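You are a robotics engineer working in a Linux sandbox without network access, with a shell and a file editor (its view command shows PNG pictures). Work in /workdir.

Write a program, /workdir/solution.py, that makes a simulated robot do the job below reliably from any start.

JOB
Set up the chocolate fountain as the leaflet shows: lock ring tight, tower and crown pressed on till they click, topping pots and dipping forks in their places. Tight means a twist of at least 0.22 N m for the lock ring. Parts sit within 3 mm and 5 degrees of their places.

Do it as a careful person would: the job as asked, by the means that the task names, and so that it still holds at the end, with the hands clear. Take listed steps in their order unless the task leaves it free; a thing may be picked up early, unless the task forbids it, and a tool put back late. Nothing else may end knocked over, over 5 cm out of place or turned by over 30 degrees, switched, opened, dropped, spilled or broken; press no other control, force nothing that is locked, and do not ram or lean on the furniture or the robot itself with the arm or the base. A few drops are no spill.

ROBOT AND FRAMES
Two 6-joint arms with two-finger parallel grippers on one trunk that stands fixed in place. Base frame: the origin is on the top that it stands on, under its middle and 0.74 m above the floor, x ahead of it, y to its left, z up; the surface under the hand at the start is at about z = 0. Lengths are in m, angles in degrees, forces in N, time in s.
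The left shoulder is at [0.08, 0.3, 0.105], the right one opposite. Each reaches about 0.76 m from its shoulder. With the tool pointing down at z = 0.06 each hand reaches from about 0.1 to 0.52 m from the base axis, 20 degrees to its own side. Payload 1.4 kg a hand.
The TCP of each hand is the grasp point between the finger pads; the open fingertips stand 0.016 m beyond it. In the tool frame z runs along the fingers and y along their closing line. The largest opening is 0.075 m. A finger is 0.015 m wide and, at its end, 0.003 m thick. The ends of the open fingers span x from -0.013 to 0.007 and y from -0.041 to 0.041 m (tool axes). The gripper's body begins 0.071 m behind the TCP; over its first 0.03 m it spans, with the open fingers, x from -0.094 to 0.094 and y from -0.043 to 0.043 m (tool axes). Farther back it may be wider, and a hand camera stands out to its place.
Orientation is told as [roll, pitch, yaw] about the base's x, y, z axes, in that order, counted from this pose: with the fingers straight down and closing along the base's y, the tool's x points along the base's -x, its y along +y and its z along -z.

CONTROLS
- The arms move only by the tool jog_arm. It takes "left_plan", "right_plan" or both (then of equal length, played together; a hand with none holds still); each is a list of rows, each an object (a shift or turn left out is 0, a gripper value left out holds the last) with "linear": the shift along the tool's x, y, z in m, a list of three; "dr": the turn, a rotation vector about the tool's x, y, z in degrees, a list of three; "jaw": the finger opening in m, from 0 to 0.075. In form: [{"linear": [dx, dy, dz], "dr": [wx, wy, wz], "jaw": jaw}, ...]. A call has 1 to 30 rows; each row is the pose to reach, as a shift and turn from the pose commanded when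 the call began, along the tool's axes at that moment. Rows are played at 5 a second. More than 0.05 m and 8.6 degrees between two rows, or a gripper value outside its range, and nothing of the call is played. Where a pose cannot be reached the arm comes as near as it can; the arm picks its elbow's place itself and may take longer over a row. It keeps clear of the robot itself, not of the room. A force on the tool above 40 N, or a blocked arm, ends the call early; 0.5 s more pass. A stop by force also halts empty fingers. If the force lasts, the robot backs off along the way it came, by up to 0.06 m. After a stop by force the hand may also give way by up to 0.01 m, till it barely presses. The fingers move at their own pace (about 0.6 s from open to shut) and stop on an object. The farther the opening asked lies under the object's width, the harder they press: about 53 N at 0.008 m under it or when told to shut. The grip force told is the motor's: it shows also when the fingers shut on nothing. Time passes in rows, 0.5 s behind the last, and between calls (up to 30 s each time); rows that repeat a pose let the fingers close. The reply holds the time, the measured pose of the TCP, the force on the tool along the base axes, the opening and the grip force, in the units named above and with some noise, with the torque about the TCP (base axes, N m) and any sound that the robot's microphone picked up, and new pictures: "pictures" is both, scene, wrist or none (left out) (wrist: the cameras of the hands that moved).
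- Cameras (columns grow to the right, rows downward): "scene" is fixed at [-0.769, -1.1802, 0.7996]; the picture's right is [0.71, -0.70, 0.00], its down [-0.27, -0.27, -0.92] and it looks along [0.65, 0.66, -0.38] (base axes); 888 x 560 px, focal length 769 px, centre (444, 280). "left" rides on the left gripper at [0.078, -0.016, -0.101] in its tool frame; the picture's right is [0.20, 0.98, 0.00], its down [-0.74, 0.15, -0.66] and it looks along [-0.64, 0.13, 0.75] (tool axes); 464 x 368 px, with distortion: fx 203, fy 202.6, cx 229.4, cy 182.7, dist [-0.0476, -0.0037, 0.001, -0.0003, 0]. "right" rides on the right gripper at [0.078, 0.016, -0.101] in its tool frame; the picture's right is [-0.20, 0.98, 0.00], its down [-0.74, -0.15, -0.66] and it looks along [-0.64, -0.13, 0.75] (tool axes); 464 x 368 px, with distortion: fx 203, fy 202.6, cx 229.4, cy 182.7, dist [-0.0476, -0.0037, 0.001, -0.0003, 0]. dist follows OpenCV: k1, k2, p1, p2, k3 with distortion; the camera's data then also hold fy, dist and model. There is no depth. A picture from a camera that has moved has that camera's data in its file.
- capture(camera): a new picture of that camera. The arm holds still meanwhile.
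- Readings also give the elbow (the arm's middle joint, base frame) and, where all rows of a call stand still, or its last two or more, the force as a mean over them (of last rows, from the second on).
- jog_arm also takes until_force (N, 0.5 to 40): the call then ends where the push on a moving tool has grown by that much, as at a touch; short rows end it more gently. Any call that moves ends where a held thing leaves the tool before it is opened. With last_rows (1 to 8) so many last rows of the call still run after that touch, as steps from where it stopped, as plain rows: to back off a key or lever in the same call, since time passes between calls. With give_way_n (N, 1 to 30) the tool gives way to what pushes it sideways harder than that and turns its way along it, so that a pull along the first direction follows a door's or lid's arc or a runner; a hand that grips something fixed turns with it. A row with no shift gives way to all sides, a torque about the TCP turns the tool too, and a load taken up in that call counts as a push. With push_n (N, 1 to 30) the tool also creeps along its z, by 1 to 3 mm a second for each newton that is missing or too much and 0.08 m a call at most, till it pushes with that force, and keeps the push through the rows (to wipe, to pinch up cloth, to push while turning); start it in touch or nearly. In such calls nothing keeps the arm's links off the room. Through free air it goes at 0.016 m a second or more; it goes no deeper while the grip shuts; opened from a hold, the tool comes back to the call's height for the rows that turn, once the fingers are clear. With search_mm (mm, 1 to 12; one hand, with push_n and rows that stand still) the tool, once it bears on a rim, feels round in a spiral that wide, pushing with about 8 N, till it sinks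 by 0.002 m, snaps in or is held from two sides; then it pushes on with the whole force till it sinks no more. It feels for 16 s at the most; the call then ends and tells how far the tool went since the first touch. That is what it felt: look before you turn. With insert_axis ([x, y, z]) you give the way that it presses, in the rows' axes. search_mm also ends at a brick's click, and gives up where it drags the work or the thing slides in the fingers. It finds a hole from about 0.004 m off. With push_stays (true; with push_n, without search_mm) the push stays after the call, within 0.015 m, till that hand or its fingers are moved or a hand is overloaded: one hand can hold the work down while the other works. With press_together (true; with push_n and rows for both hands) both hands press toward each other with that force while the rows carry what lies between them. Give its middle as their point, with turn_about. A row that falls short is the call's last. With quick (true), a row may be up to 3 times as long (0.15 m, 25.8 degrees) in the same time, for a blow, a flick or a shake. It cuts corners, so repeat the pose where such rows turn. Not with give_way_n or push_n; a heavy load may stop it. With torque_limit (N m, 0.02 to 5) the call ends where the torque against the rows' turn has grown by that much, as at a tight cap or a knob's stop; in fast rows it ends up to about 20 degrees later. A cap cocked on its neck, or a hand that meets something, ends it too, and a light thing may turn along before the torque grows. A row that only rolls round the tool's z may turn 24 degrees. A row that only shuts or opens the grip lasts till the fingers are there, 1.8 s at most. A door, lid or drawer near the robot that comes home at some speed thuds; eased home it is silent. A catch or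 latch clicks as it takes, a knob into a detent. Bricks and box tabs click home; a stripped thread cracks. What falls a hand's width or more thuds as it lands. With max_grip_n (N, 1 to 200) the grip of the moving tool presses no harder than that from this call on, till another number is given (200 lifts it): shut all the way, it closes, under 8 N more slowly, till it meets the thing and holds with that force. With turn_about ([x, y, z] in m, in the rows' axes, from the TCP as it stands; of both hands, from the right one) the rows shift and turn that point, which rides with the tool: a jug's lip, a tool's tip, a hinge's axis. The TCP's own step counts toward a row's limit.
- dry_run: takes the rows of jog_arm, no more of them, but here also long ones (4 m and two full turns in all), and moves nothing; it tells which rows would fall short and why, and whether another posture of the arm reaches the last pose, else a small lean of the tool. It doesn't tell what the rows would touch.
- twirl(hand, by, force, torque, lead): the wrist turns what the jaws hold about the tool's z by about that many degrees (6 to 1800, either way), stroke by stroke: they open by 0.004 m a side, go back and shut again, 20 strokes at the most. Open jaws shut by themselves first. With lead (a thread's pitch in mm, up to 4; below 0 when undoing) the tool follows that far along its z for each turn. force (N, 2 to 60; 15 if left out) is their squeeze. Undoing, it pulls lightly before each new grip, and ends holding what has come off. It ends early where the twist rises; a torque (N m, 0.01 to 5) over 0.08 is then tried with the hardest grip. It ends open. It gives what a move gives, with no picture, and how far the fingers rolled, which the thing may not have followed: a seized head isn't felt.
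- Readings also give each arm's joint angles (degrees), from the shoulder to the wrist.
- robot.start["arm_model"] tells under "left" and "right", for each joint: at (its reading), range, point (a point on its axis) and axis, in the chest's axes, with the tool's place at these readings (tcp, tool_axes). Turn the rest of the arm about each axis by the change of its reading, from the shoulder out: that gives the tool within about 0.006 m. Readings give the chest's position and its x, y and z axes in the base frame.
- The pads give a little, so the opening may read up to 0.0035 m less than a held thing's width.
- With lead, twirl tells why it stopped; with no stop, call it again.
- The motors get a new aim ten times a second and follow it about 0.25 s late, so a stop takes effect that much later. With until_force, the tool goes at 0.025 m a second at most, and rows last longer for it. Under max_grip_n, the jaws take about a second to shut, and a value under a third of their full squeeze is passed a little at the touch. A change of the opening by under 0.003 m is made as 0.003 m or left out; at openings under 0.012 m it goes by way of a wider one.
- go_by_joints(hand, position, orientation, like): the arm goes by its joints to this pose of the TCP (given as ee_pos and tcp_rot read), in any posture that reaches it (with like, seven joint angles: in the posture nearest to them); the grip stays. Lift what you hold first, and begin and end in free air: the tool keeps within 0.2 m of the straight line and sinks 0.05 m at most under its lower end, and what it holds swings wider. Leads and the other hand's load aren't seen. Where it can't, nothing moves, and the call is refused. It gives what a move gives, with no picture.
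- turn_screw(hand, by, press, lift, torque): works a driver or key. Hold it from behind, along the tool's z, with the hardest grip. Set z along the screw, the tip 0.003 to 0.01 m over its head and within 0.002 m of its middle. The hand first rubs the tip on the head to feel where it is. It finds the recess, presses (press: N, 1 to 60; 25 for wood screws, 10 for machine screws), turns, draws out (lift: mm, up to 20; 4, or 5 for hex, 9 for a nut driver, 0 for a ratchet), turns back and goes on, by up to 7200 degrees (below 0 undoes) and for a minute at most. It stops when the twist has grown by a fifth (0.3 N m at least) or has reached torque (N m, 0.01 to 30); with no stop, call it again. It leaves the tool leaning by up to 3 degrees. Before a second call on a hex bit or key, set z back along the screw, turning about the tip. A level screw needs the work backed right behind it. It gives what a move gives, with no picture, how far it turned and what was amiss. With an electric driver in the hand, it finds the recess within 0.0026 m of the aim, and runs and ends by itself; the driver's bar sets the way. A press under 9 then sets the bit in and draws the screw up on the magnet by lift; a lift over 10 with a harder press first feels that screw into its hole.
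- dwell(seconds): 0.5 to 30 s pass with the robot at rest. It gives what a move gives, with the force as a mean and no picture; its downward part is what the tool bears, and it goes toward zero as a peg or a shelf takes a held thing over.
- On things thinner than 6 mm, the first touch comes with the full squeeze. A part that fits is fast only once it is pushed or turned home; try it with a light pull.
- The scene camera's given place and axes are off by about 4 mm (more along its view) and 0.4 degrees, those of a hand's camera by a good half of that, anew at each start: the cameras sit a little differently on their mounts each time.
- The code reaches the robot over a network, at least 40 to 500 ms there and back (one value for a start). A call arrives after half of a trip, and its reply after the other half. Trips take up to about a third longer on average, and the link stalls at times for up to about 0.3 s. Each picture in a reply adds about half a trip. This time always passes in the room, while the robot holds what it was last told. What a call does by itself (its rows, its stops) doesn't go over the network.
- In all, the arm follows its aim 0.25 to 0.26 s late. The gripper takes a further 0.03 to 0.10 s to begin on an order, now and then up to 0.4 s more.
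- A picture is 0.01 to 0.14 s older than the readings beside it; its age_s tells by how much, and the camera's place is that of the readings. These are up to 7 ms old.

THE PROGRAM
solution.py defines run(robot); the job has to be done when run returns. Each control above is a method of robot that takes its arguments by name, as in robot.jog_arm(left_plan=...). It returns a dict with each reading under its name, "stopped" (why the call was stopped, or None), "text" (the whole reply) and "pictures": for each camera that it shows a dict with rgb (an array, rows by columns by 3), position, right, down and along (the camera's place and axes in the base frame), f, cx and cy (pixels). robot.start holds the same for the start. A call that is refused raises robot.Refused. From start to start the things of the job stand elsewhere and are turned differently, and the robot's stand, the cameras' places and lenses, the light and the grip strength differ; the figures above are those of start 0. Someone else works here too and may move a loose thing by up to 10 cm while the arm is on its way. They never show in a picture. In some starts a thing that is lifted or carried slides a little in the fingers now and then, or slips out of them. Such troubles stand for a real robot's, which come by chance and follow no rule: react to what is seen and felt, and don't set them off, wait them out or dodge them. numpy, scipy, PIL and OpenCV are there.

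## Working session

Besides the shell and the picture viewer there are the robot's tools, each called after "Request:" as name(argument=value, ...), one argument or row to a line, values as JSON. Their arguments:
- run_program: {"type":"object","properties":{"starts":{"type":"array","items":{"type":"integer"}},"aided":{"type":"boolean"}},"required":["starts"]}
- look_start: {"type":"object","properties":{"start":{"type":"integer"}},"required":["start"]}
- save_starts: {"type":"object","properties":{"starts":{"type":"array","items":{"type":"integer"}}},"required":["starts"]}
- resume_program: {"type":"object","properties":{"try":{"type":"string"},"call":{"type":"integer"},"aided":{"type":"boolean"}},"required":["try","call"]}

Start 0 reads:
time_s: 0.0
left_ee_pos: [0.3976, 0.297, 0.1186]
left_tcp_rot: [-0.2, 1.2, 0.0]
left_force: [0.3, 0.1, -0.6]
left_moment: [-0.01, 0.0, -0.01]
left_finger_gap: 0.075
left_gripper_force: 0.1
left_joint angles: [0.4, 25.8, 0.0, 74.5, 80.9, 89.8, 0.3]
left_elbow: [0.1952, 0.2992, 0.3429]
right_ee_pos: [0.3959, -0.2969, 0.1224]
right_tcp_rot: [0.3, 2.1, 0.1]
right_force: [0.3, -0.8, 0.4]
right_moment: [-0.01, 0.03, 0.0]
right_finger_gap: 0.075
right_gripper_force: 0.0
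right_joint angles: [0.4, 26.3, 0.0, 73.0, 82.7, 89.7, 0.3]
right_elbow: [0.1972, -0.2991, 0.3421]
chest position: [-0.0001, 0.0001, 0.1049]
chest axes: [[1.0, 0.0, 0.0], [0.0, 1.0, 0.0], [0.0, 0.0, 1.0]]
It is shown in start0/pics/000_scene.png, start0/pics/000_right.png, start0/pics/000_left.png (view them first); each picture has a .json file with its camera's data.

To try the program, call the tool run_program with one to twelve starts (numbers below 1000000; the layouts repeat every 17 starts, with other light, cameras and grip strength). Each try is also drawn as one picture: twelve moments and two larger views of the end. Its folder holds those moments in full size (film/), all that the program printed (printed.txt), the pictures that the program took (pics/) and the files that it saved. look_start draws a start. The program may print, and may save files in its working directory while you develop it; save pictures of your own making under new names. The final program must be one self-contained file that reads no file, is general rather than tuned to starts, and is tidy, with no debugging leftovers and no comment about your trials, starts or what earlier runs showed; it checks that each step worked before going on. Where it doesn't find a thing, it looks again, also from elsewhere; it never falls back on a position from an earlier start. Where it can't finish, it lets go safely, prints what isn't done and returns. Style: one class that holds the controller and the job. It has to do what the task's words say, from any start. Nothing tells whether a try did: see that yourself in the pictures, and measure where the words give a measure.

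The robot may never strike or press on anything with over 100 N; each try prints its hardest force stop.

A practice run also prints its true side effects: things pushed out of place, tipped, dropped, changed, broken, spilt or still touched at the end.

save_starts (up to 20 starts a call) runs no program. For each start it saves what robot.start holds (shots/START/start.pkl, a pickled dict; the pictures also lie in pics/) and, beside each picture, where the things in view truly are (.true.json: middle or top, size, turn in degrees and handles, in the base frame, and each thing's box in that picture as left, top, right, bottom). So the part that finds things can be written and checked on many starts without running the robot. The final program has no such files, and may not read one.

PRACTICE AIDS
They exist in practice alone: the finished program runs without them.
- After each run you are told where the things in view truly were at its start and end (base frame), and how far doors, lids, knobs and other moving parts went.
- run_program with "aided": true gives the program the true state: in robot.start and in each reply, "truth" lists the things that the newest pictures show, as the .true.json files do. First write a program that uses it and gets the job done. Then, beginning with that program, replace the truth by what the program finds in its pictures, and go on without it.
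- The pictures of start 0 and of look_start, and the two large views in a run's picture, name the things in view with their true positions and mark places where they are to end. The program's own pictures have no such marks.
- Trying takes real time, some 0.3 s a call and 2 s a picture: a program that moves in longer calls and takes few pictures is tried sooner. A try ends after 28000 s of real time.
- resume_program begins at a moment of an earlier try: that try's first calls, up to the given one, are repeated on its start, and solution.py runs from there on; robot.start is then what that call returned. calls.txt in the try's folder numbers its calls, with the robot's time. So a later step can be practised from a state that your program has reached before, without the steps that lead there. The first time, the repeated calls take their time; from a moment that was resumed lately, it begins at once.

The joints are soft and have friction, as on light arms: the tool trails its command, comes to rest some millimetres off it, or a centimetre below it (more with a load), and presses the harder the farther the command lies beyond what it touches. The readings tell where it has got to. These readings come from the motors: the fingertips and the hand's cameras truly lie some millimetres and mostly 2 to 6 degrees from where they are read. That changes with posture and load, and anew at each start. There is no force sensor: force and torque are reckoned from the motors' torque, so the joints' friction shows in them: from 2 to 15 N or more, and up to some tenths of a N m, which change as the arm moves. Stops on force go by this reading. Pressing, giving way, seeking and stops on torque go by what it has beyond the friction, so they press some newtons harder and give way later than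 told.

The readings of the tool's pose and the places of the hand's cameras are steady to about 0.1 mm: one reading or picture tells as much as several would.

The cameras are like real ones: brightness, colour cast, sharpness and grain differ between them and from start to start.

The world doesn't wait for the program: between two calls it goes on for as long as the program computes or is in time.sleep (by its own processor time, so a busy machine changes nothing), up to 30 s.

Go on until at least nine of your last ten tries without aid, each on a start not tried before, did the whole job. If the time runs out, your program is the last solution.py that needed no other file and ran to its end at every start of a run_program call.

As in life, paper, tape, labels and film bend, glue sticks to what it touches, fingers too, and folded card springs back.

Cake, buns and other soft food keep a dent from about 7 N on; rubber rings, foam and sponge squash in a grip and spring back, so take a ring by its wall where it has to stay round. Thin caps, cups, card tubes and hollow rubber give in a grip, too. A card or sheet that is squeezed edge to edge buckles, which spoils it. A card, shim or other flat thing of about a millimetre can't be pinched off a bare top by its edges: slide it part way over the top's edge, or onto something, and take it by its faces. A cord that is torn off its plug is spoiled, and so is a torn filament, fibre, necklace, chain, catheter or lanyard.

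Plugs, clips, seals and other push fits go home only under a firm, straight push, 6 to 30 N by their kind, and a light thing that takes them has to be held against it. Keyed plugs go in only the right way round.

```bash
cd /workdir; ls -laR . | head -50; cat start0/pics/*.json; nproc; free -g; python3 -c "import cv2, numpy, scipy; print(cv2.__version__, numpy.__version__, scipy.__version__)"; python3 --version
```

```text
.:
total 16
drwxr-xr-x  4 agent agent 4096 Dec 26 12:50 .
drwxr-xr-x 22 root  root  4096 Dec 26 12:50 ..
drwxr-xr-x  2 agent agent 4096 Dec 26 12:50 pics
drwxr-xr-x  3 agent agent 4096 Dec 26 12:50 start0

./pics:
total 8
drwxr-xr-x 2 agent agent 4096 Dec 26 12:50 .
drwxr-xr-x 4 agent agent 4096 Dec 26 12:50 ..

./start0:
total 12
drwxr-xr-x 3 agent agent 4096 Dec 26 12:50 .
drwxr-xr-x 4 agent agent 4096 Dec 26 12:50 ..
drwxr-xr-x 2 agent agent 4096 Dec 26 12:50 pics

./start0/pics:
total 1244
drwxr-xr-x 2 agent agent   4096 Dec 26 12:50 .
drwxr-xr-x 3 agent agent   4096 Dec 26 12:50 ..
-rw-r--r-- 1 agent agent    275 Jan  1  1970 000_left.json
-rw-r--r-- 1 agent agent 225504 Jan  1  1970 000_left.png
-rw-r--r-- 1 agent agent    277 Jan  1  1970 000_right.json
-rw-r--r-- 1 agent agent 276989 Jan  1  1970 000_right.png
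-rw-r--r-- 1 agent agent    195 Jan  1  1970 000_scene.json
-rw-r--r-- 1 agent agent 741385 Jan  1  1970 000_scene.png
{"position": [0.3219, 0.2815, 0.221], "right": [-0.2017, 0.9795, 0.0011], "down": [0.7519, 0.1541, 0.641], "along": [0.6276, 0.1301, -0.7675], "f": 203.0, "cx": 229.4, "cy": 182.7, "fy": 202.6, "dist": [-0.0476, -0.0037, 0.001, -0.0003, 0], "model": "radial", "age_s": 0.111}{"position": [0.3213, -0.2815, 0.226], "right": [0.2029, 0.9792, -0.0019], "down": [0.7614, -0.1566, 0.6291], "along": [0.6158, -0.129, -0.7773], "f": 203.0, "cx": 229.4, "cy": 182.7, "fy": 202.6, "dist": [-0.0476, -0.0037, 0.001, -0.0003, 0], "model": "radial", "age_s": 0.11}{"position": [-0.769, -1.1802, 0.7996], "right": [0.7142, -0.7, 0.0], "down": [-0.269, -0.2744, -0.9232], "along": [0.6462, 0.6594, -0.3843], "f": 769.3, "cx": 444.0, "cy": 280.0, "age_s": 0.091}2
               total        used        free      shared  buff/cache   available
Mem:               3           0           3           0           0           3
Swap:              0           0           0
4.12.0 2.3.5 1.16.1
Python 3.13.15
```

View /workdir/start0/pics/000_scene.png

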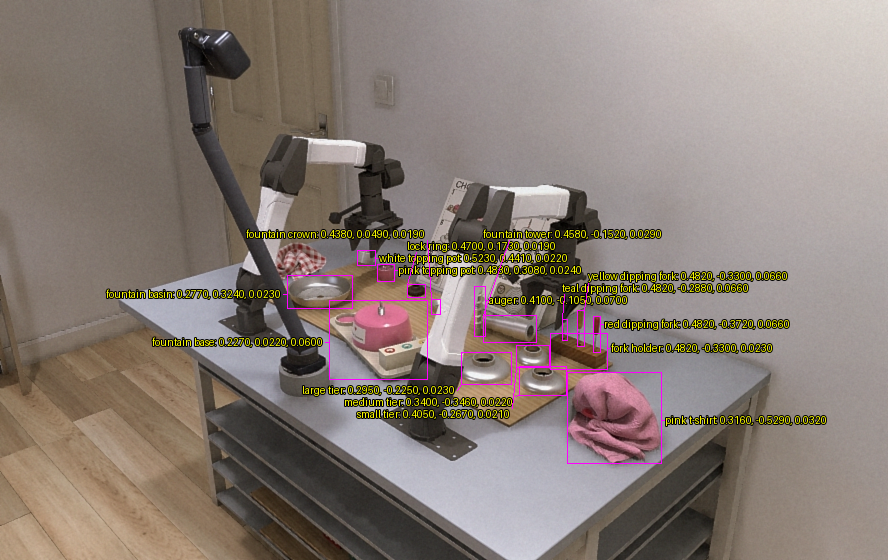

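View /workdir/start0/pics/000_right.png

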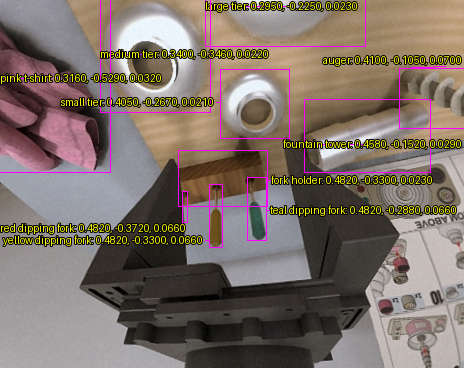

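View /workdir/start0/pics/000_left.png

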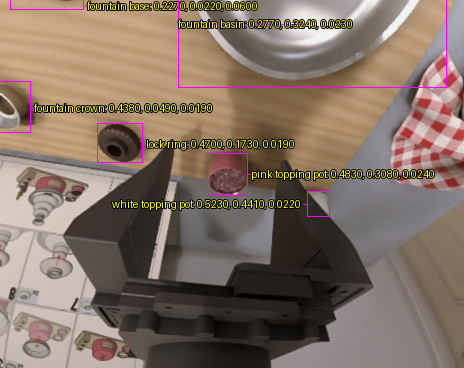

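Request:
save_starts(
  starts=[0,1,2,3,4,5,6,7,8,9,10,11,12,13,14,15,16],
)

```text
shots/0: start.pkl, pics/000_scene.true.json, pics/000_right.true.json, pics/000_left.true.json
shots/1: start.pkl, pics/000_scene.true.json, pics/000_right.true.json, pics/000_left.true.json
shots/2: start.pkl, pics/000_scene.true.json, pics/000_right.true.json, pics/000_left.true.json
shots/3: start.pkl, pics/000_scene.true.json, pics/000_right.true.json, pics/000_left.true.json
shots/4: start.pkl, pics/000_scene.true.json, pics/000_right.true.json, pics/000_left.true.json
shots/5: start.pkl, pics/000_scene.true.json, pics/000_right.true.json, pics/000_left.true.json
shots/6: start.pkl, pics/000_scene.true.json, pics/000_right.true.json, pics/000_left.true.json
shots/7: start.pkl, pics/000_scene.true.json, pics/000_right.true.json, pics/000_left.true.json
shots/8: start.pkl, pics/000_scene.true.json, pics/000_right.true.json, pics/000_left.true.json
shots/9: start.pkl, pics/000_scene.true.json, pics/000_right.true.json, pics/000_left.true.json
shots/10: start.pkl, pics/000_scene.true.json, pics/000_right.true.json, pics/000_left.true.json
shots/11: start.pkl, pics/000_scene.true.json, pics/000_right.true.json, pics/000_left.true.json
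shots/12: start.pkl, pics/000_scene.true.json, pics/000_right.true.json, pics/000_left.true.json
shots/13: start.pkl, pics/000_scene.true.json, pics/000_right.true.json, pics/000_left.true.json
shots/14: start.pkl, pics/000_scene.true.json, pics/000_right.true.json, pics/000_left.true.json
shots/15: start.pkl, pics/000_scene.true.json, pics/000_right.true.json, pics/000_left.true.json
shots/16: start.pkl, pics/000_scene.true.json, pics/000_right.true.json, pics/000_left.true.json
```

```bash
cd /workdir; ls -R shots/0; cat shots/0/pics/000_scene.true.json; echo; python3 -c "
import pickle, pprint
s=pickle.load(open('shots/0/start.pkl','rb'))
for k,v in s.items():
    if k=='pictures':
        for c,p in v.items():
            print(c,{a:(b.shape if a=='rgb' else b) for a,b in p.items()})
    else: print(k, repr(v))
"
```

```text
shots/0:
pics
start.pkl

shots/0/pics:
000_left.json
000_left.png
000_left.true.json
000_right.json
000_right.png
000_right.true.json
000_scene.json
000_scene.png
000_scene.true.json
{"time_s": 0.0, "things": [{"name": "fountain base", "centre": [0.227, 0.022, 0.06], "size": [0.32, 0.144, 0.103], "yaw": -105.0, "tilt": 0, "foot_top_z": [0.008, 0.111], "box": [329, 300, 427, 379]}, {"name": "fountain basin", "centre": [0.277, 0.324, 0.023], "size": [0.16, 0.16, 0.03], "yaw": 47.0, "tilt": 0, "foot_top_z": [0.008, 0.038], "box": [287, 275, 352, 308]}, {"name": "auger", "centre": [0.41, -0.105, 0.07], "size": [0.024, 0.024, 0.124], "yaw": -90.0, "tilt": 0, "foot_top_z": [0.008, 0.132], "box": [474, 286, 485, 336]}, {"name": "large tier", "centre": [0.295, -0.225, 0.023], "size": [0.116, 0.116, 0.029], "yaw": -90.0, "tilt": 0, "foot_top_z": [0.008, 0.037], "box": [461, 352, 511, 384]}, {"name": "medium tier", "centre": [0.34, -0.346, 0.022], "size":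 [0.094, 0.094, 0.027], "yaw": -90.0, "tilt": 0, "foot_top_z": [0.008, 0.035], "box": [519, 366, 566, 395]}, {"name": "small tier", "centre": [0.405, -0.267, 0.021], "size": [0.072, 0.072, 0.025], "yaw": -90.0, "tilt": 0, "foot_top_z": [0.008, 0.033], "box": [516, 345, 549, 367]}, {"name": "pink topping pot", "centre": [0.483, 0.308, 0.024], "size": [0.047, 0.047, 0.032], "yaw": -54.0, "tilt": 0, "foot_top_z": [0.008, 0.04], "box": [377, 264, 394, 281]}, {"name": "white topping pot", "centre": [0.523, 0.441, 0.022], "size": [0.047, 0.047, 0.032], "yaw": 40.0, "tilt": 18, "foot_top_z": [-0.004, 0.048], "box": [357, 250, 375, 265]}, {"name": "red dipping fork", "centre": [0.482, -0.372, 0.066], "size": [0.012, 0.012, 0.105], "yaw": -90.0, "tilt": 0, "foot_top_z": [0.013, 0.118], "box": [593, 316, 600, 352]}, {"name": "teal dipping fork", "centre": [0.482, -0.288, 0.066], "size": [0.012, 0.012, 0.105], "yaw": -90.0, "tilt": 0, "foot_top_z": [0.013, 0.118], "box": [562, 319, 567, 340]}, {"name": "yellow dipping fork", "centre": [0.482, -0.33, 0.066], "size": [0.012, 0.012, 0.105], "yaw": -90.0, "tilt": 0, "foot_top_z": [0.013, 0.118], "box": [577, 310, 584, 346]}, {"name": "lock ring", "centre": [0.47, 0.173, 0.019], "size": [0.047, 0.047, 0.022], "yaw": -101.0, "tilt": 0, "foot_top_z": [0.008, 0.03], "box": [407, 284, 425, 297]}, {"name": "fountain tower", "centre": [0.458, -0.152, 0.029], "size": [0.046, 0.046, 0.12], "yaw": 97.0, "tilt": 95, "foot_top_z": [0.001, 0.057], "box": [483, 315, 536, 342]}, {"name": "fountain crown", "centre": [0.438, 0.049, 0.019], "size": [0.05, 0.05, 0.021], "yaw": 37.0, "tilt": 0, "foot_top_z": [0.008, 0.029], "box": [431, 299, 440, 314]}, {"name": "fork holder", "centre": [0.482, -0.33, 0.023], "size": [0.04, 0.12, 0.03], "yaw": 0.0, "tilt":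 0, "foot_top_z": [0.008, 0.038], "box": [550, 333, 607, 369]}, {"name": "pink t-shirt", "centre": [0.316, -0.529, 0.032], "corners": [[0.216, -0.6, 0.004], [0.265, -0.63, 0.004], [0.433, -0.482, 0.008], [0.36, -0.43, 0.002]], "top_z": 0.111, "own_corners": [[0.32, -0.608, 0.001], [0.312, -0.536, 0.001], [0.414, -0.48, 0.001], [0.239, -0.584, 0.001]], "lies_open": 0.2, "neck": [0.338, -0.445, 0.005], "box": [567, 372, 661, 463]}]}
stopped None
text 'time_s: 0.0\nleft_ee_pos: [0.3976, 0.297, 0.1186]\nleft_tcp_rot: [-0.2, 1.2, 0.0]\nleft_force: [0.3, 0.1, -0.6]\nleft_moment: [-0.01, 0.0, -0.01]\nleft_finger_gap: 0.075\nleft_gripper_force: 0.1\nleft_joint angles: [0.4, 25.8, 0.0, 74.5, 80.9, 89.8, 0.3]\nleft_elbow: [0.1952, 0.2992, 0.3429]\nright_ee_pos: [0.3959, -0.2969, 0.1224]\nright_tcp_rot: [0.3, 2.1, 0.1]\nright_force: [0.3, -0.8, 0.4]\nright_moment: [-0.01, 0.03, 0.0]\nright_finger_gap: 0.075\nright_gripper_force: 0.0\nright_joint angles: [0.4, 26.3, 0.0, 73.0, 82.7, 89.7, 0.3]\nright_elbow: [0.1972, -0.2991, 0.3421]\nchest position: [-0.0001, 0.0001, 0.1049]\nchest axes: [[1.0, 0.0, 0.0], [0.0, 1.0, 0.0], [0.0, 0.0, 1.0]]'
time_s 0.0
left_ee_pos [0.3976, 0.297, 0.1186]
left_tcp_rot [-0.2, 1.2, 0.0]
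left_force [0.3, 0.1, -0.6]
left_moment [-0.01, 0.0, -0.01]
left_finger_gap 0.075
left_gripper_force 0.1
left_joint angles [0.4, 25.8, 0.0, 74.5, 80.9, 89.8, 0.3]
left_elbow [0.1952, 0.2992, 0.3429]
right_ee_pos [0.3959, -0.2969, 0.1224]
right_tcp_rot [0.3, 2.1, 0.1]
right_force [0.3, -0.8, 0.4]
right_moment [-0.01, 0.03, 0.0]
right_finger_gap 0.075
right_gripper_force 0.0
right_joint angles [0.4, 26.3, 0.0, 73.0, 82.7, 89.7, 0.3]
right_elbow [0.1972, -0.2991, 0.3421]
chest position [-0.0001, 0.0001, 0.1049]
chest axes [[1.0, 0.0, 0.0], [0.0, 1.0, 0.0], [0.0, 0.0, 1.0]]
scene {'position': array([-0.769 , -1.1802,  0.7996]), 'right': array([ 0.7142, -0.7   ,  0.    ]), 'down': array([-0.269 , -0.2744, -0.9232]), 'along': array([ 0.6462,  0.6594, -0.3843]), 'f': 769.3, 'cx': 444.0, 'cy': 280.0, 'age_s': 0.091, 'rgb': (560, 888, 3)}
right {'position': array([ 0.3213, -0.2815,  0.226 ]), 'right': array([ 0.2029,  0.9792, -0.0019]), 'down': array([ 0.7614, -0.1566,  0.6291]), 'along': array([ 0.6158, -0.129 , -0.7773]), 'f': 203.0, 'cx': 229.4, 'cy': 182.7, 'fy': 202.6, 'dist': array([-0.0476, -0.0037,  0.001 , -0.0003,  0.    ]), 'model': 'radial', 'age_s': 0.11, 'rgb': (368, 464, 3)}
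left {'position': array([0.3219, 0.2815, 0.221 ]), 'right': array([-0.2017,  0.9795,  0.0011]), 'down': array([0.7519, 0.1541, 0.641 ]), 'along': array([ 0.6276,  0.1301, -0.7675]), 'f': 203.0, 'cx': 229.4, 'cy': 182.7, 'fy': 202.6, 'dist': array([-0.0476, -0.0037,  0.001 , -0.0003,  0.    ]), 'model': 'radial', 'age_s': 0.111, 'rgb': (368, 464, 3)}
arm_model {'left': {'at': [0.37, 25.79, 0.0, 74.49, 80.89, 89.79, 0.34], 'range': [[-148.0, 173.0], [-88.0, 118.0], [0.0, 0.0], [2.0, 175.0], [-88.0, 88.0], [2.0, 178.0], [-118.0, 118.0]], 'point': [[0.06, 0.3, -0.0409], [0.08, 0.2998, 0.0], [0.08, 0.2998, 0.0], [0.1949, 0.2991, 0.2377], [0.4466, 0.2975, 0.2531], [0.4846, 0.2972, 0.1783], [0.4444, 0.2974, 0.1438]], 'axis': [[0.0, 0.0, -1.0], [0.0065, 1.0, 0.0], [0.0, 0.0, 0.0], [0.0065, 1.0, 0.0], [0.0065, 1.0, 0.0], [0.9998, -0.0065, -0.0204], [0.0204, 0.0035, 0.9998]], 'slides': [False, False, False, False, False, False, False], 'tcp': [0.3977, 0.2969, 0.0137], 'tool_axes': [[-0.9998, 0.0006, 0.0204], [0.0005, 1.0, -0.0036], [-0.0204, -0.0035, -0.9998]]}, 'right': {'at': [0.35, 26.34, 0.0, 73.02, 82.69, 89.72, 0.29], 'range': [[-148.0, 173.0], [-88.0, 118.0], [0.0, 0.0], [2.0, 175.0], [-88.0, 88.0], [2.0, 178.0], [-118.0, 118.0]], 'point': [[0.06, -0.3, -0.0409], [0.08, -0.2999, 0.0], [0.08, -0.2999, 0.0], [0.1971, -0.2991, 0.2366], [0.4486, -0.2976, 0.256], [0.4854, -0.2974, 0.1806], [0.4447, -0.2975, 0.1467]], 'axis': [[0.0, 0.0, 1.0], [-0.0062, 1.0, 0.0], [0.0, 0.0, 0.0], [-0.0062, 1.0, 0.0], [-0.0062, 1.0, 0.0], [-0.9993, -0.0062, 0.0358], [-0.0358, 0.0047, -0.9993]], 'slides': [False, False, False, False, False, False, False], 'tcp': [0.396, -0.2969, 0.0174], 'tool_axes': [[-0.9994, -0.0011, 0.0358], [-0.001, 1.0, 0.0047], [-0.0358, 0.0047, -0.9993]]}}
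```

View /workdir/shots/0/pics/000_scene.png

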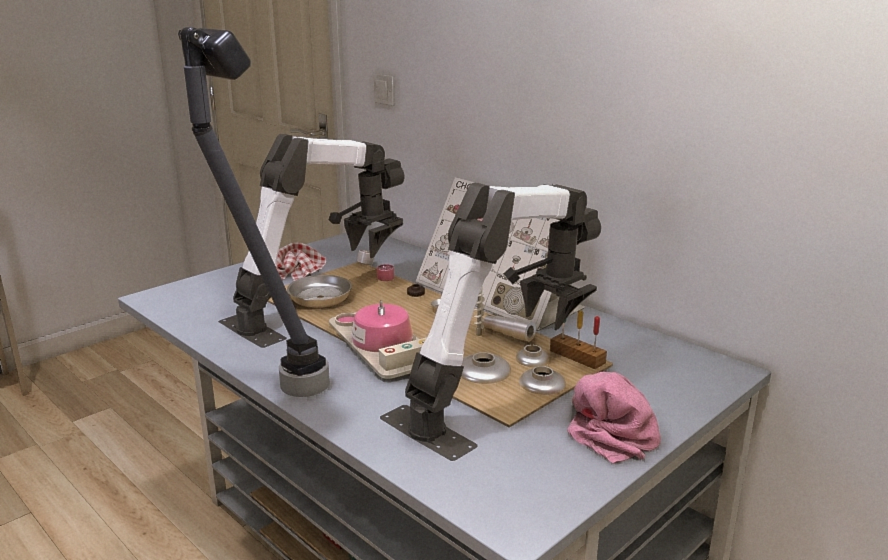

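```bash
cd /workdir; mkdir -p v; python3 -c "
import json
for s in range(17):
    seen={}
    for c in ['scene','left','right']:
        for t in json.load(open(f'shots/{s}/pics/000_{c}.true.json'))['things']:
            seen[t['name']]=t
    print('---',s, json.load(open(f'shots/{s}/pics/000_scene.json')))
    for n,t in seen.items():
        print('  ',n,t['centre'],t.get('size'),t.get('yaw'),t.get('tilt'),t.get('foot_top_z'))
" > v/truth.txt; head -75 v/truth.txt
python3 -c "
from PIL import Image
for g in range(3):
    W=Image.new('RGB',(888*2,560*3))
    for i in range(6):
        s=g*6+i
        if s>16: break
        W.paste(Image.open(f'shots/{s}/pics/000_scene.png'),((i%2)*888,(i//2)*560))
    W.save(f'v/sc{g}.png')
"
```

```text
--- 0 {'position': [-0.769, -1.1802, 0.7996], 'right': [0.7142, -0.7, 0.0], 'down': [-0.269, -0.2744, -0.9232], 'along': [0.6462, 0.6594, -0.3843], 'f': 769.3, 'cx': 444.0, 'cy': 280.0, 'age_s': 0.091}
   fountain base [0.227, 0.022, 0.06] [0.32, 0.144, 0.103] -105.0 0 [0.008, 0.111]
   fountain basin [0.277, 0.324, 0.023] [0.16, 0.16, 0.03] 47.0 0 [0.008, 0.038]
   auger [0.41, -0.105, 0.07] [0.024, 0.024, 0.124] -90.0 0 [0.008, 0.132]
   large tier [0.295, -0.225, 0.023] [0.116, 0.116, 0.029] -90.0 0 [0.008, 0.037]
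   medium tier [0.34, -0.346, 0.022] [0.094, 0.094, 0.027] -90.0 0 [0.008, 0.035]
   small tier [0.405, -0.267, 0.021] [0.072, 0.072, 0.025] -90.0 0 [0.008, 0.033]
   pink topping pot [0.483, 0.308, 0.024] [0.047, 0.047, 0.032] -54.0 0 [0.008, 0.04]
   white topping pot [0.523, 0.441, 0.022] [0.047, 0.047, 0.032] 40.0 18 [-0.004, 0.048]
   red dipping fork [0.482, -0.372, 0.066] [0.012, 0.012, 0.105] -90.0 0 [0.013, 0.118]
   teal dipping fork [0.482, -0.288, 0.066] [0.012, 0.012, 0.105] -90.0 0 [0.013, 0.118]
   yellow dipping fork [0.482, -0.33, 0.066] [0.012, 0.012, 0.105] -90.0 0 [0.013, 0.118]
   lock ring [0.47, 0.173, 0.019] [0.047, 0.047, 0.022] -101.0 0 [0.008, 0.03]
   fountain tower [0.458, -0.152, 0.029] [0.046, 0.046, 0.12] 97.0 95 [0.001, 0.057]
   fountain crown [0.438, 0.049, 0.019] [0.05, 0.05, 0.021] 37.0 0 [0.008, 0.029]
   fork holder [0.482, -0.33, 0.023] [0.04, 0.12, 0.03] 0.0 0 [0.008, 0.038]
   pink t-shirt [0.316, -0.529, 0.032] None None None None
--- 1 {'position': [0.0182, -0.7764, 0.4407], 'right': [0.9317, -0.3631, 0.0], 'down': [-0.1271, -0.3262, -0.9367], 'along': [0.3402, 0.8728, -0.3501], 'f': 731.2, 'cx': 444.0, 'cy': 280.0, 'age_s': 0.023}
   fountain base [0.242, 0.106, 0.06] [0.32, 0.144, 0.103] -13.0 0 [0.008, 0.111]
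   fountain basin [0.217, 0.398, 0.023] [0.16, 0.16, 0.03] 95.0 0 [0.008, 0.038]
   auger [0.41, -0.055, 0.07] [0.024, 0.024, 0.124] -90.0 0 [0.008, 0.132]
   large tier [0.295, -0.175, 0.023] [0.116, 0.116, 0.029] -90.0 0 [0.008, 0.037]
   medium tier [0.34, -0.296, 0.022] [0.094, 0.094, 0.027] -90.0 0 [0.008, 0.035]
   small tier [0.405, -0.217, 0.021] [0.072, 0.072, 0.025] -90.0 0 [0.008, 0.033]
   pink topping pot [0.483, 0.379, 0.024] [0.047, 0.047, 0.032] -136.0 0 [0.008, 0.04]
   white topping pot [0.4, 0.439, 0.024] [0.047, 0.047, 0.032] 75.0 0 [0.008, 0.04]
   red dipping fork [0.482, -0.322, 0.066] [0.012, 0.012, 0.105] -90.0 0 [0.013, 0.118]
   yellow dipping fork [0.482, -0.28, 0.066] [0.012, 0.012, 0.105] -90.0 0 [0.013, 0.118]
   lock ring [0.483, 0.111, 0.019] [0.047, 0.047, 0.022] 10.0 0 [0.008, 0.03]
   fountain tower [0.487, -0.018, 0.029] [0.046, 0.046, 0.12] -81.0 95 [0.001, 0.057]
   fountain crown [0.414, 0.271, 0.019] [0.05, 0.05, 0.021] 150.0 0 [0.008, 0.029]
   fork holder [0.482, -0.28, 0.023] [0.04, 0.12, 0.03] 0.0 0 [0.008, 0.038]
   pink t-shirt [0.316, -0.479, 0.032] None None None None
   fountain board [0.345, 0.08, 0.012] [0.86, 0.34, 0.023] -90.0 0 [0.0, 0.023]
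--- 2 {'position': [-0.6675, 0.9184, 0.4025], 'right': [-0.6615, -0.7499, 0.0], 'down': [-0.144, 0.127, -0.9814], 'along': [0.736, -0.6492, -0.192], 'f': 769.3, 'cx': 444.0, 'cy': 280.0, 'age_s': 0.015}
   fountain base [0.198, 0.025, 0.06] [0.32, 0.144, 0.103] -81.0 0 [0.008, 0.111]
   fountain basin [0.267, 0.347, 0.023] [0.16, 0.16, 0.03] 113.0 0 [0.008, 0.038]
   auger [0.407, -0.112, 0.07] [0.024, 0.024, 0.124] -90.0 0 [0.008, 0.132]
   large tier [0.293, -0.233, 0.023] [0.116, 0.116, 0.029] -90.0 0 [0.008, 0.037]
   medium tier [0.339, -0.354, 0.022] [0.094, 0.094, 0.027] -90.0 0 [0.008, 0.035]
   small tier [0.403, -0.274, 0.021] [0.072, 0.072, 0.025] -90.0 0 [0.008, 0.033]
   pink topping pot [0.443, 0.313, 0.024] [0.047, 0.047, 0.032] -90.0 0 [0.008, 0.04]
   white topping pot [0.408, 0.429, 0.024] [0.047, 0.047, 0.032] -178.0 0 [0.008, 0.04]
   red dipping fork [0.481, -0.378, 0.066] [0.012, 0.012, 0.105] -90.0 0 [0.013, 0.118]
   teal dipping fork [0.48, -0.294, 0.066] [0.012, 0.012, 0.105] -90.0 0 [0.013, 0.118]
   yellow dipping fork [0.481, -0.336, 0.066] [0.012, 0.012, 0.105] -90.0 0 [0.013, 0.118]
   lock ring [0.435, 0.033, 0.019] [0.047, 0.047, 0.022] 77.0 0 [0.008, 0.03]
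   fountain tower [0.366, -0.051, 0.029] [0.046, 0.046, 0.12] 163.0 95 [0.001, 0.057]
   fountain crown [0.478, 0.22, 0.019] [0.05, 0.05, 0.021] 179.0 0 [0.008, 0.029]
   fork holder [0.481, -0.336, 0.023] [0.04, 0.12, 0.03] 0.0 0 [0.008, 0.038]
   pink t-shirt [0.316, -0.529, 0.032] None None None None
--- 3 {'position': [-0.0077, 0.9066, 0.3375], 'right': [-0.9351, -0.3543, 0.0], 'down': [-0.0938, 0.2476, -0.9643], 'along': [0.3417, -0.9018, -0.2647], 'f': 769.3, 'cx': 444.0, 'cy': 280.0, 'age_s': 0.097}
   fountain base [0.235, 0.065, 0.06] [0.32, 0.144, 0.103] 88.0 0 [0.008, 0.111]
   fountain basin [0.24, 0.342, 0.023] [0.16, 0.16, 0.03] 86.0 0 [0.008, 0.038]
   auger [0.41, -0.105, 0.07] [0.024, 0.024, 0.124] -90.0 0 [0.008, 0.132]
   large tier [0.295, -0.225, 0.023] [0.116, 0.116, 0.029] -90.0 0 [0.008, 0.037]
   medium tier [0.34, -0.346, 0.022] [0.094, 0.094, 0.027] -90.0 0 [0.008, 0.035]
   small tier [0.405, -0.267, 0.021] [0.072, 0.072, 0.025] -90.0 0 [0.008, 0.033]
   pink topping pot [0.524, 0.323, 0.022] [0.047, 0.047, 0.032] -146.0 17 [-0.003, 0.047]
   white topping pot [0.43, 0.433, 0.024] [0.047, 0.047, 0.032] 31.0 0 [0.008, 0.04]
   red dipping fork [0.482, -0.372, 0.066] [0.012, 0.012, 0.105] -90.0 0 [0.013, 0.118]
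   teal dipping fork [0.482, -0.288, 0.066] [0.012, 0.012, 0.105] -90.0 0 [0.013, 0.118]
   yellow dipping fork [0.482, -0.33, 0.066] [0.012, 0.012, 0.105] -90.0 0 [0.013, 0.118]
   lock ring [0.445, 0.097, 0.019] [0.047, 0.047, 0.022] 105.0 0 [0.008, 0.03]
   fountain tower [0.465, 0.026, 0.029] [0.046, 0.046, 0.12] 73.0 95 [0.001, 0.057]
   fountain crown [0.433, 0.211, 0.019] [0.05, 0.05, 0.021] 170.0 0 [0.008, 0.029]
   fork holder [0.482, -0.33, 0.023] [0.04, 0.12, 0.03] 0.0 0 [0.008, 0.038]
   pink t-shirt [0.316, -0.529, 0.032] None None None None
--- 4 {'position': [-0.7423, -1.2944, 1.5722], 'right': [0.7565, -0.654, 0.0], 'down': [-0.421, -0.487, -0.7653], 'along': [0.5005, 0.5789, -0.6437], 'f': 769.3, 'cx': 444.0, 'cy': 280.0, 'age_s': 0.106}
   fountain base [0.275, 0.03, 0.06] [0.32, 0.144, 0.103] -90.0 0 [0.008, 0.111]
   fountain basin [0.27, 0.328, 0.023] [0.16, 0.16, 0.03] -154.0 0 [0.008, 0.038]
   auger [0.41, -0.105, 0.07] [0.024, 0.024, 0.124] -90.0 0 [0.008, 0.132]
   large tier [0.295, -0.225, 0.023] [0.116, 0.116, 0.029] -90.0 0 [0.008, 0.037]
   medium tier [0.34, -0.346, 0.022] [0.094, 0.094, 0.027] -90.0 0 [0.008, 0.035]
   small tier [0.405, -0.267, 0.021] [0.072, 0.072, 0.025] -90.0 0 [0.008, 0.033]
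```

View /workdir/v/sc0.png

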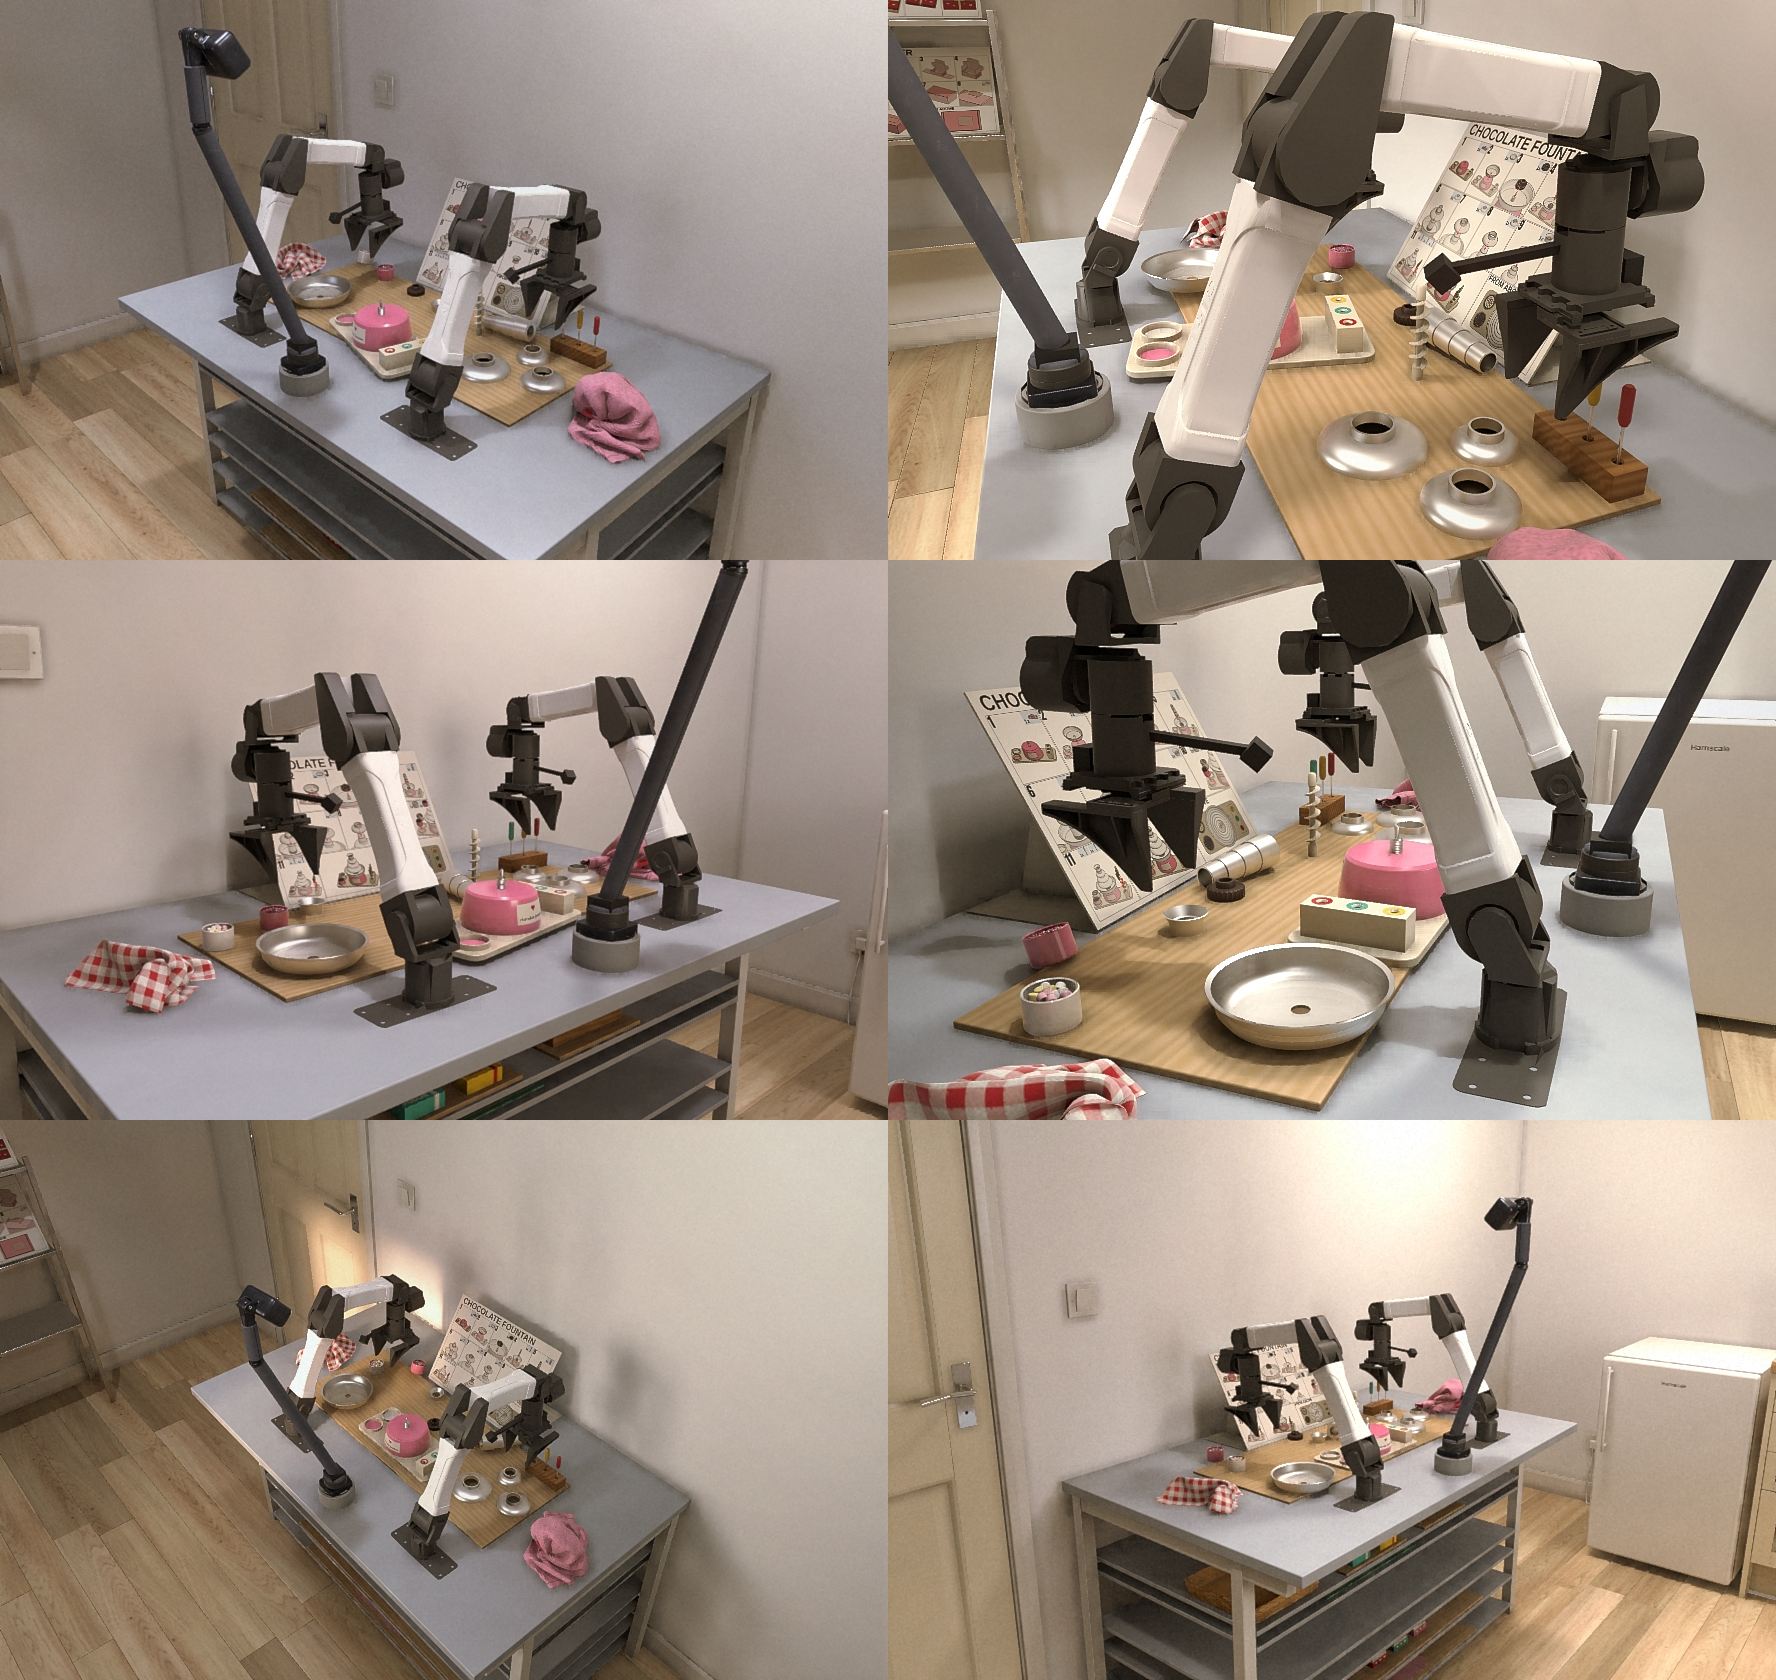

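```bash
cd /workdir; python3 -c "
import json
D={}
for s in range(17):
    for c in ['scene','left','right']:
        for t in json.load(open(f'shots/{s}/pics/000_{c}.true.json'))['things']:
            D.setdefault(t['name'],{})[s]=t
for n,d in D.items():
    print('---',n, list(d.values())[0].get('size'))
    print('  '+'; '.join(f\"{s}:({int(t['centre'][0]*1000)},{int(t['centre'][1]*1000)},{int(t['centre'][2]*1000)}) {t.get('yaw')}\"+(f\" T{t.get('tilt')}\" if t.get('tilt') else '') for s,t in d.items()))
for s in range(17):
    j=json.load(open(f'shots/{s}/pics/000_scene.json')); print(s,j['position'],j['f'])
"
```

```text
--- fountain base [0.32, 0.144, 0.103]
  0:(227,22,60) -105.0; 1:(242,106,60) -13.0; 2:(198,25,60) -81.0; 3:(235,65,60) 88.0; 4:(275,30,60) -90.0; 5:(253,44,60) -90.0; 6:(225,80,60) -90.0; 7:(212,44,60) -61.0; 8:(275,30,60) -90.0; 9:(225,-20,60) -90.0; 10:(291,19,60) -10.0; 11:(216,36,60) -104.0; 12:(225,-20,60) -90.0; 13:(228,31,60) 76.0; 14:(183,43,60) -103.0; 15:(289,-81,60) -9.0; 16:(215,36,60) 110.0
--- fountain basin [0.16, 0.16, 0.03]
  0:(277,324,23) 47.0; 1:(217,398,23) 95.0; 2:(267,347,23) 113.0; 3:(240,342,23) 86.0; 4:(270,328,23) -154.0; 5:(225,350,23) -170.0; 6:(255,365,23) -90.0; 7:(288,352,23) -19.0; 8:(276,362,23) 172.0; 9:(272,297,23) 93.0; 10:(247,353,23) -42.0; 11:(302,356,23) -27.0; 12:(268,329,23) -175.0; 13:(252,339,23) 87.0; 14:(305,349,23) 176.0; 15:(218,236,23) 80.0; 16:(305,315,23) -90.0
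--- auger [0.024, 0.024, 0.124]
  0:(410,-105,70) -90.0; 1:(410,-55,70) -90.0; 2:(407,-112,70) -90.0; 3:(410,-105,70) -90.0; 4:(410,-105,70) -90.0; 5:(410,-105,70) -90.0; 6:(360,-55,70) -90.0; 7:(406,-98,70) -90.0; 8:(410,-105,70) -90.0; 9:(360,-155,70) -90.0; 10:(410,-105,70) -90.0; 11:(410,-105,70) -90.0; 12:(360,-155,70) -90.0; 13:(410,-105,70) -90.0; 14:(410,-105,70) -90.0; 15:(410,-205,70) -90.0; 16:(410,-105,70) -90.0
--- large tier [0.116, 0.116, 0.029]
  0:(295,-225,23) -90.0; 1:(295,-175,23) -90.0; 2:(293,-233,23) -90.0; 3:(295,-225,23) -90.0; 4:(295,-225,23) -90.0; 5:(295,-225,23) -90.0; 6:(245,-175,23) -90.0; 7:(292,-219,23) -90.0; 8:(295,-225,23) -90.0; 9:(245,-275,23) -90.0; 10:(266,-169,23) -153.0; 11:(295,-225,23) -90.0; 12:(245,-275,23) -90.0; 13:(295,-225,23) -90.0; 14:(295,-225,23) -90.0; 15:(295,-325,23) -90.0; 16:(295,-225,23) -90.0
--- medium tier [0.094, 0.094, 0.027]
  0:(340,-346,22) -90.0; 1:(340,-296,22) -90.0; 2:(339,-354,22) -90.0; 3:(340,-346,22) -90.0; 4:(340,-346,22) -90.0; 5:(340,-346,22) -90.0; 6:(290,-296,22) -90.0; 7:(338,-340,22) -90.0; 8:(340,-346,22) -90.0; 9:(290,-396,22) -90.0; 10:(340,-346,22) -90.0; 11:(340,-346,22) -90.0; 12:(290,-396,22) -90.0; 13:(340,-346,22) -90.0; 14:(340,-346,22) -90.0; 15:(353,-474,22) -91.0; 16:(340,-346,22) -90.0
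--- small tier [0.072, 0.072, 0.025]
  0:(405,-267,21) -90.0; 1:(405,-217,21) -90.0; 2:(403,-274,21) -90.0; 3:(405,-267,21) -90.0; 4:(405,-267,21) -90.0; 5:(405,-267,21) -90.0; 6:(355,-217,21) -90.0; 7:(403,-260,21) -90.0; 8:(405,-267,21) -90.0; 9:(419,-253,21) 94.0; 10:(405,-267,21) -90.0; 11:(405,-267,21) -90.0; 12:(355,-317,21) -90.0; 13:(405,-267,21) -90.0; 14:(405,-267,21) -90.0; 15:(405,-367,21) -90.0; 16:(405,-267,21) -90.0
--- pink topping pot [0.047, 0.047, 0.032]
  0:(483,308,24) -54.0; 1:(483,379,24) -136.0; 2:(443,313,24) -90.0; 3:(524,323,22) -146.0 T17; 4:(528,287,21) -90.0 T15; 5:(552,346,16) -85.0; 6:(481,417,21) 78.0 T13; 7:(501,318,24) 13.0; 8:(455,335,24) -117.0; 9:(418,251,24) 77.0; 10:(500,338,24) 21.0; 11:(508,307,24) 37.0; 12:(428,246,24) 2.0; 13:(463,328,24) 5.0; 14:(552,363,16) -13.0; 15:(523,222,22) -107.0 T19; 16:(529,354,21) 52.0 T14
--- white topping pot [0.047, 0.047, 0.032]
  0:(523,441,22) 40.0 T18; 1:(400,439,24) 75.0; 2:(408,429,24) -178.0; 3:(430,433,24) 31.0; 4:(423,376,24) -4.0; 5:(433,380,24) -136.0; 6:(392,471,24) -147.0; 7:(500,434,24) 44.0; 8:(497,442,24) 8.0; 9:(473,372,22) 118.0 T19; 10:(465,431,24) -50.0; 11:(525,422,22) -64.0 T17; 12:(412,367,24) -26.0; 13:(454,424,24) 138.0; 14:(523,455,22) 57.0 T19; 15:(410,302,24) 119.0; 16:(347,438,24) 169.0
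--- red dipping fork [0.012, 0.012, 0.105]
  0:(482,-372,66) -90.0; 1:(482,-322,66) -90.0; 2:(481,-378,66) -90.0; 3:(482,-372,66) -90.0; 4:(482,-372,66) -90.0; 6:(432,-322,66) -90.0; 7:(481,-364,66) -90.0; 8:(482,-372,66) -90.0; 9:(432,-422,66) -90.0; 10:(482,-372,66) -90.0; 11:(482,-372,66) -90.0; 12:(432,-422,66) -90.0; 13:(482,-372,66) -90.0; 15:(482,-472,66) -90.0; 16:(482,-372,66) -90.0
--- teal dipping fork [0.012, 0.012, 0.105]
  0:(482,-288,66) -90.0; 2:(480,-294,66) -90.0; 3:(482,-288,66) -90.0; 4:(482,-288,66) -90.0; 5:(482,-288,66) -90.0; 6:(432,-238,66) -90.0; 7:(480,-280,66) -90.0; 8:(482,-288,66) -90.0; 9:(432,-338,66) -90.0; 10:(482,-288,66) -90.0; 11:(482,-288,66) -90.0; 12:(432,-338,66) -90.0; 13:(482,-288,66) -90.0; 14:(482,-288,66) -90.0; 15:(482,-388,66) -90.0; 16:(482,-288,66) -90.0
--- yellow dipping fork [0.012, 0.012, 0.105]
  0:(482,-330,66) -90.0; 1:(482,-280,66) -90.0; 2:(481,-336,66) -90.0; 3:(482,-330,66) -90.0; 4:(482,-330,66) -90.0; 5:(482,-330,66) -90.0; 6:(432,-280,66) -90.0; 7:(480,-322,66) -90.0; 8:(482,-330,66) -90.0; 9:(432,-380,66) -90.0; 10:(482,-330,66) -90.0; 11:(482,-330,66) -90.0; 12:(432,-380,66) -90.0; 13:(482,-330,66) -90.0; 14:(482,-330,66) -90.0; 15:(482,-430,66) -90.0; 16:(482,-330,66) -90.0
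--- lock ring [0.047, 0.047, 0.022]
  0:(470,173,19) -101.0; 1:(483,111,19) 10.0; 2:(435,33,19) 77.0; 3:(445,97,19) 105.0; 4:(387,38,19) 168.0; 5:(494,78,19) 1.0; 6:(346,100,19) 44.0; 7:(446,89,19) 12.0; 8:(409,112,19) -139.0; 9:(428,142,19) -121.0; 10:(322,169,19) 71.0; 11:(393,109,19) -123.0; 12:(396,-47,19) -69.0; 13:(381,-1,19) 160.0; 14:(358,194,19) 159.0; 15:(353,52,19) -180.0; 16:(465,51,19) 97.0
--- fountain tower [0.046, 0.046, 0.12]
  0:(458,-152,29) 97.0 T95; 1:(487,-18,29) -81.0 T95; 2:(366,-51,29) 163.0 T95; 3:(465,26,29) 73.0 T95; 4:(477,-156,29) -30.0 T95; 5:(426,-45,29) -64.0 T95; 6:(437,-93,29) -87.0 T95; 7:(442,-157,29) 158.0 T95; 8:(440,-185,68) -90.0; 9:(446,-61,29) 81.0 T95; 10:(414,-175,29) 169.0 T95; 11:(485,-126,29) 140.0 T95; 12:(370,-207,29) 152.0 T95; 13:(475,-174,29) -65.0 T95; 14:(361,-39,29) -135.0 T95; 15:(465,-267,29) 48.0 T95; 16:(412,-182,29) -156.0 T95
--- fountain crown [0.05, 0.05, 0.021]
  0:(438,49,19) 37.0; 1:(414,271,19) 150.0; 2:(478,220,19) 179.0; 3:(433,211,19) 170.0; 4:(480,140,19) 85.0; 5:(421,56,19) 50.0; 6:(429,123,19) -15.0; 7:(429,2,19) 140.0; 8:(407,1,19) 1.0; 9:(363,7,19) -170.0; 10:(418,227,19) -5.0; 11:(409,-6,19) -120.0; 12:(361,156,19) -155.0; 13:(472,68,19) 44.0; 14:(486,230,19) -20.0; 15:(394,150,19) -154.0; 16:(471,180,19) -156.0
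--- fork holder [0.04, 0.12, 0.03]
  0:(482,-330,23) 0.0; 1:(482,-280,23) 0.0; 2:(481,-336,23) 0.0; 3:(482,-330,23) 0.0; 4:(482,-330,23) 0.0; 5:(482,-330,23) 0.0; 6:(432,-280,23) 0.0; 7:(480,-322,23) 0.0; 8:(482,-330,23) 0.0; 9:(432,-380,23) 0.0; 10:(482,-330,23) 0.0; 11:(482,-330,23) 0.0; 12:(432,-380,23) 0.0; 13:(482,-330,23) 0.0; 14:(482,-330,23) 0.0; 16:(482,-330,23) 0.0
--- pink t-shirt None
  0:(316,-529,32) None; 1:(316,-479,32) None; 2:(316,-529,32) None; 3:(316,-529,32) None; 4:(316,-529,32) None; 5:(316,-529,32) None; 6:(266,-479,32) None; 7:(316,-529,32) None; 8:(316,-529,32) None; 10:(316,-529,32) None; 11:(316,-529,32) None; 13:(316,-529,32) None; 14:(316,-529,32) None; 15:(316,-629,32) None; 16:(316,-529,32) None
--- fountain board [0.86, 0.34, 0.023]
  1:(345,80,12) -90.0
--- red checked napkin None
  5:(343,563,20) None; 9:(293,513,20) None; 12:(293,513,20) None; 14:(343,563,20) None; 15:(343,463,20) None
0 [-0.769, -1.1802, 0.7996] 769.3
1 [0.0182, -0.7764, 0.4407] 731.2
2 [-0.6675, 0.9184, 0.4025] 769.3
3 [-0.0077, 0.9066, 0.3375] 769.3
4 [-0.7423, -1.2944, 1.5722] 769.3
5 [-0.9713, 1.7246, 0.698] 769.3
6 [-0.5548, 1.3931, 0.8479] 769.3
7 [0.0757, 0.9334, 0.4886] 690.2
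8 [-0.0592, 1.2455, 0.5417] 769.3
9 [-0.6074, 0.8193, 0.6918] 769.3
10 [-0.9063, 1.1885, 0.531] 769.3
11 [-0.3517, -0.6443, 0.4572] 769.3
12 [-0.6284, 0.8852, 0.4819] 769.3
13 [-0.584, -0.9047, 0.4633] 769.3
14 [-0.7874, 1.2843, 0.7826] 769.3
15 [0.0544, -0.3478, 1.0681] 676.5
16 [-0.0804, -1.112, 0.6453] 769.3
```

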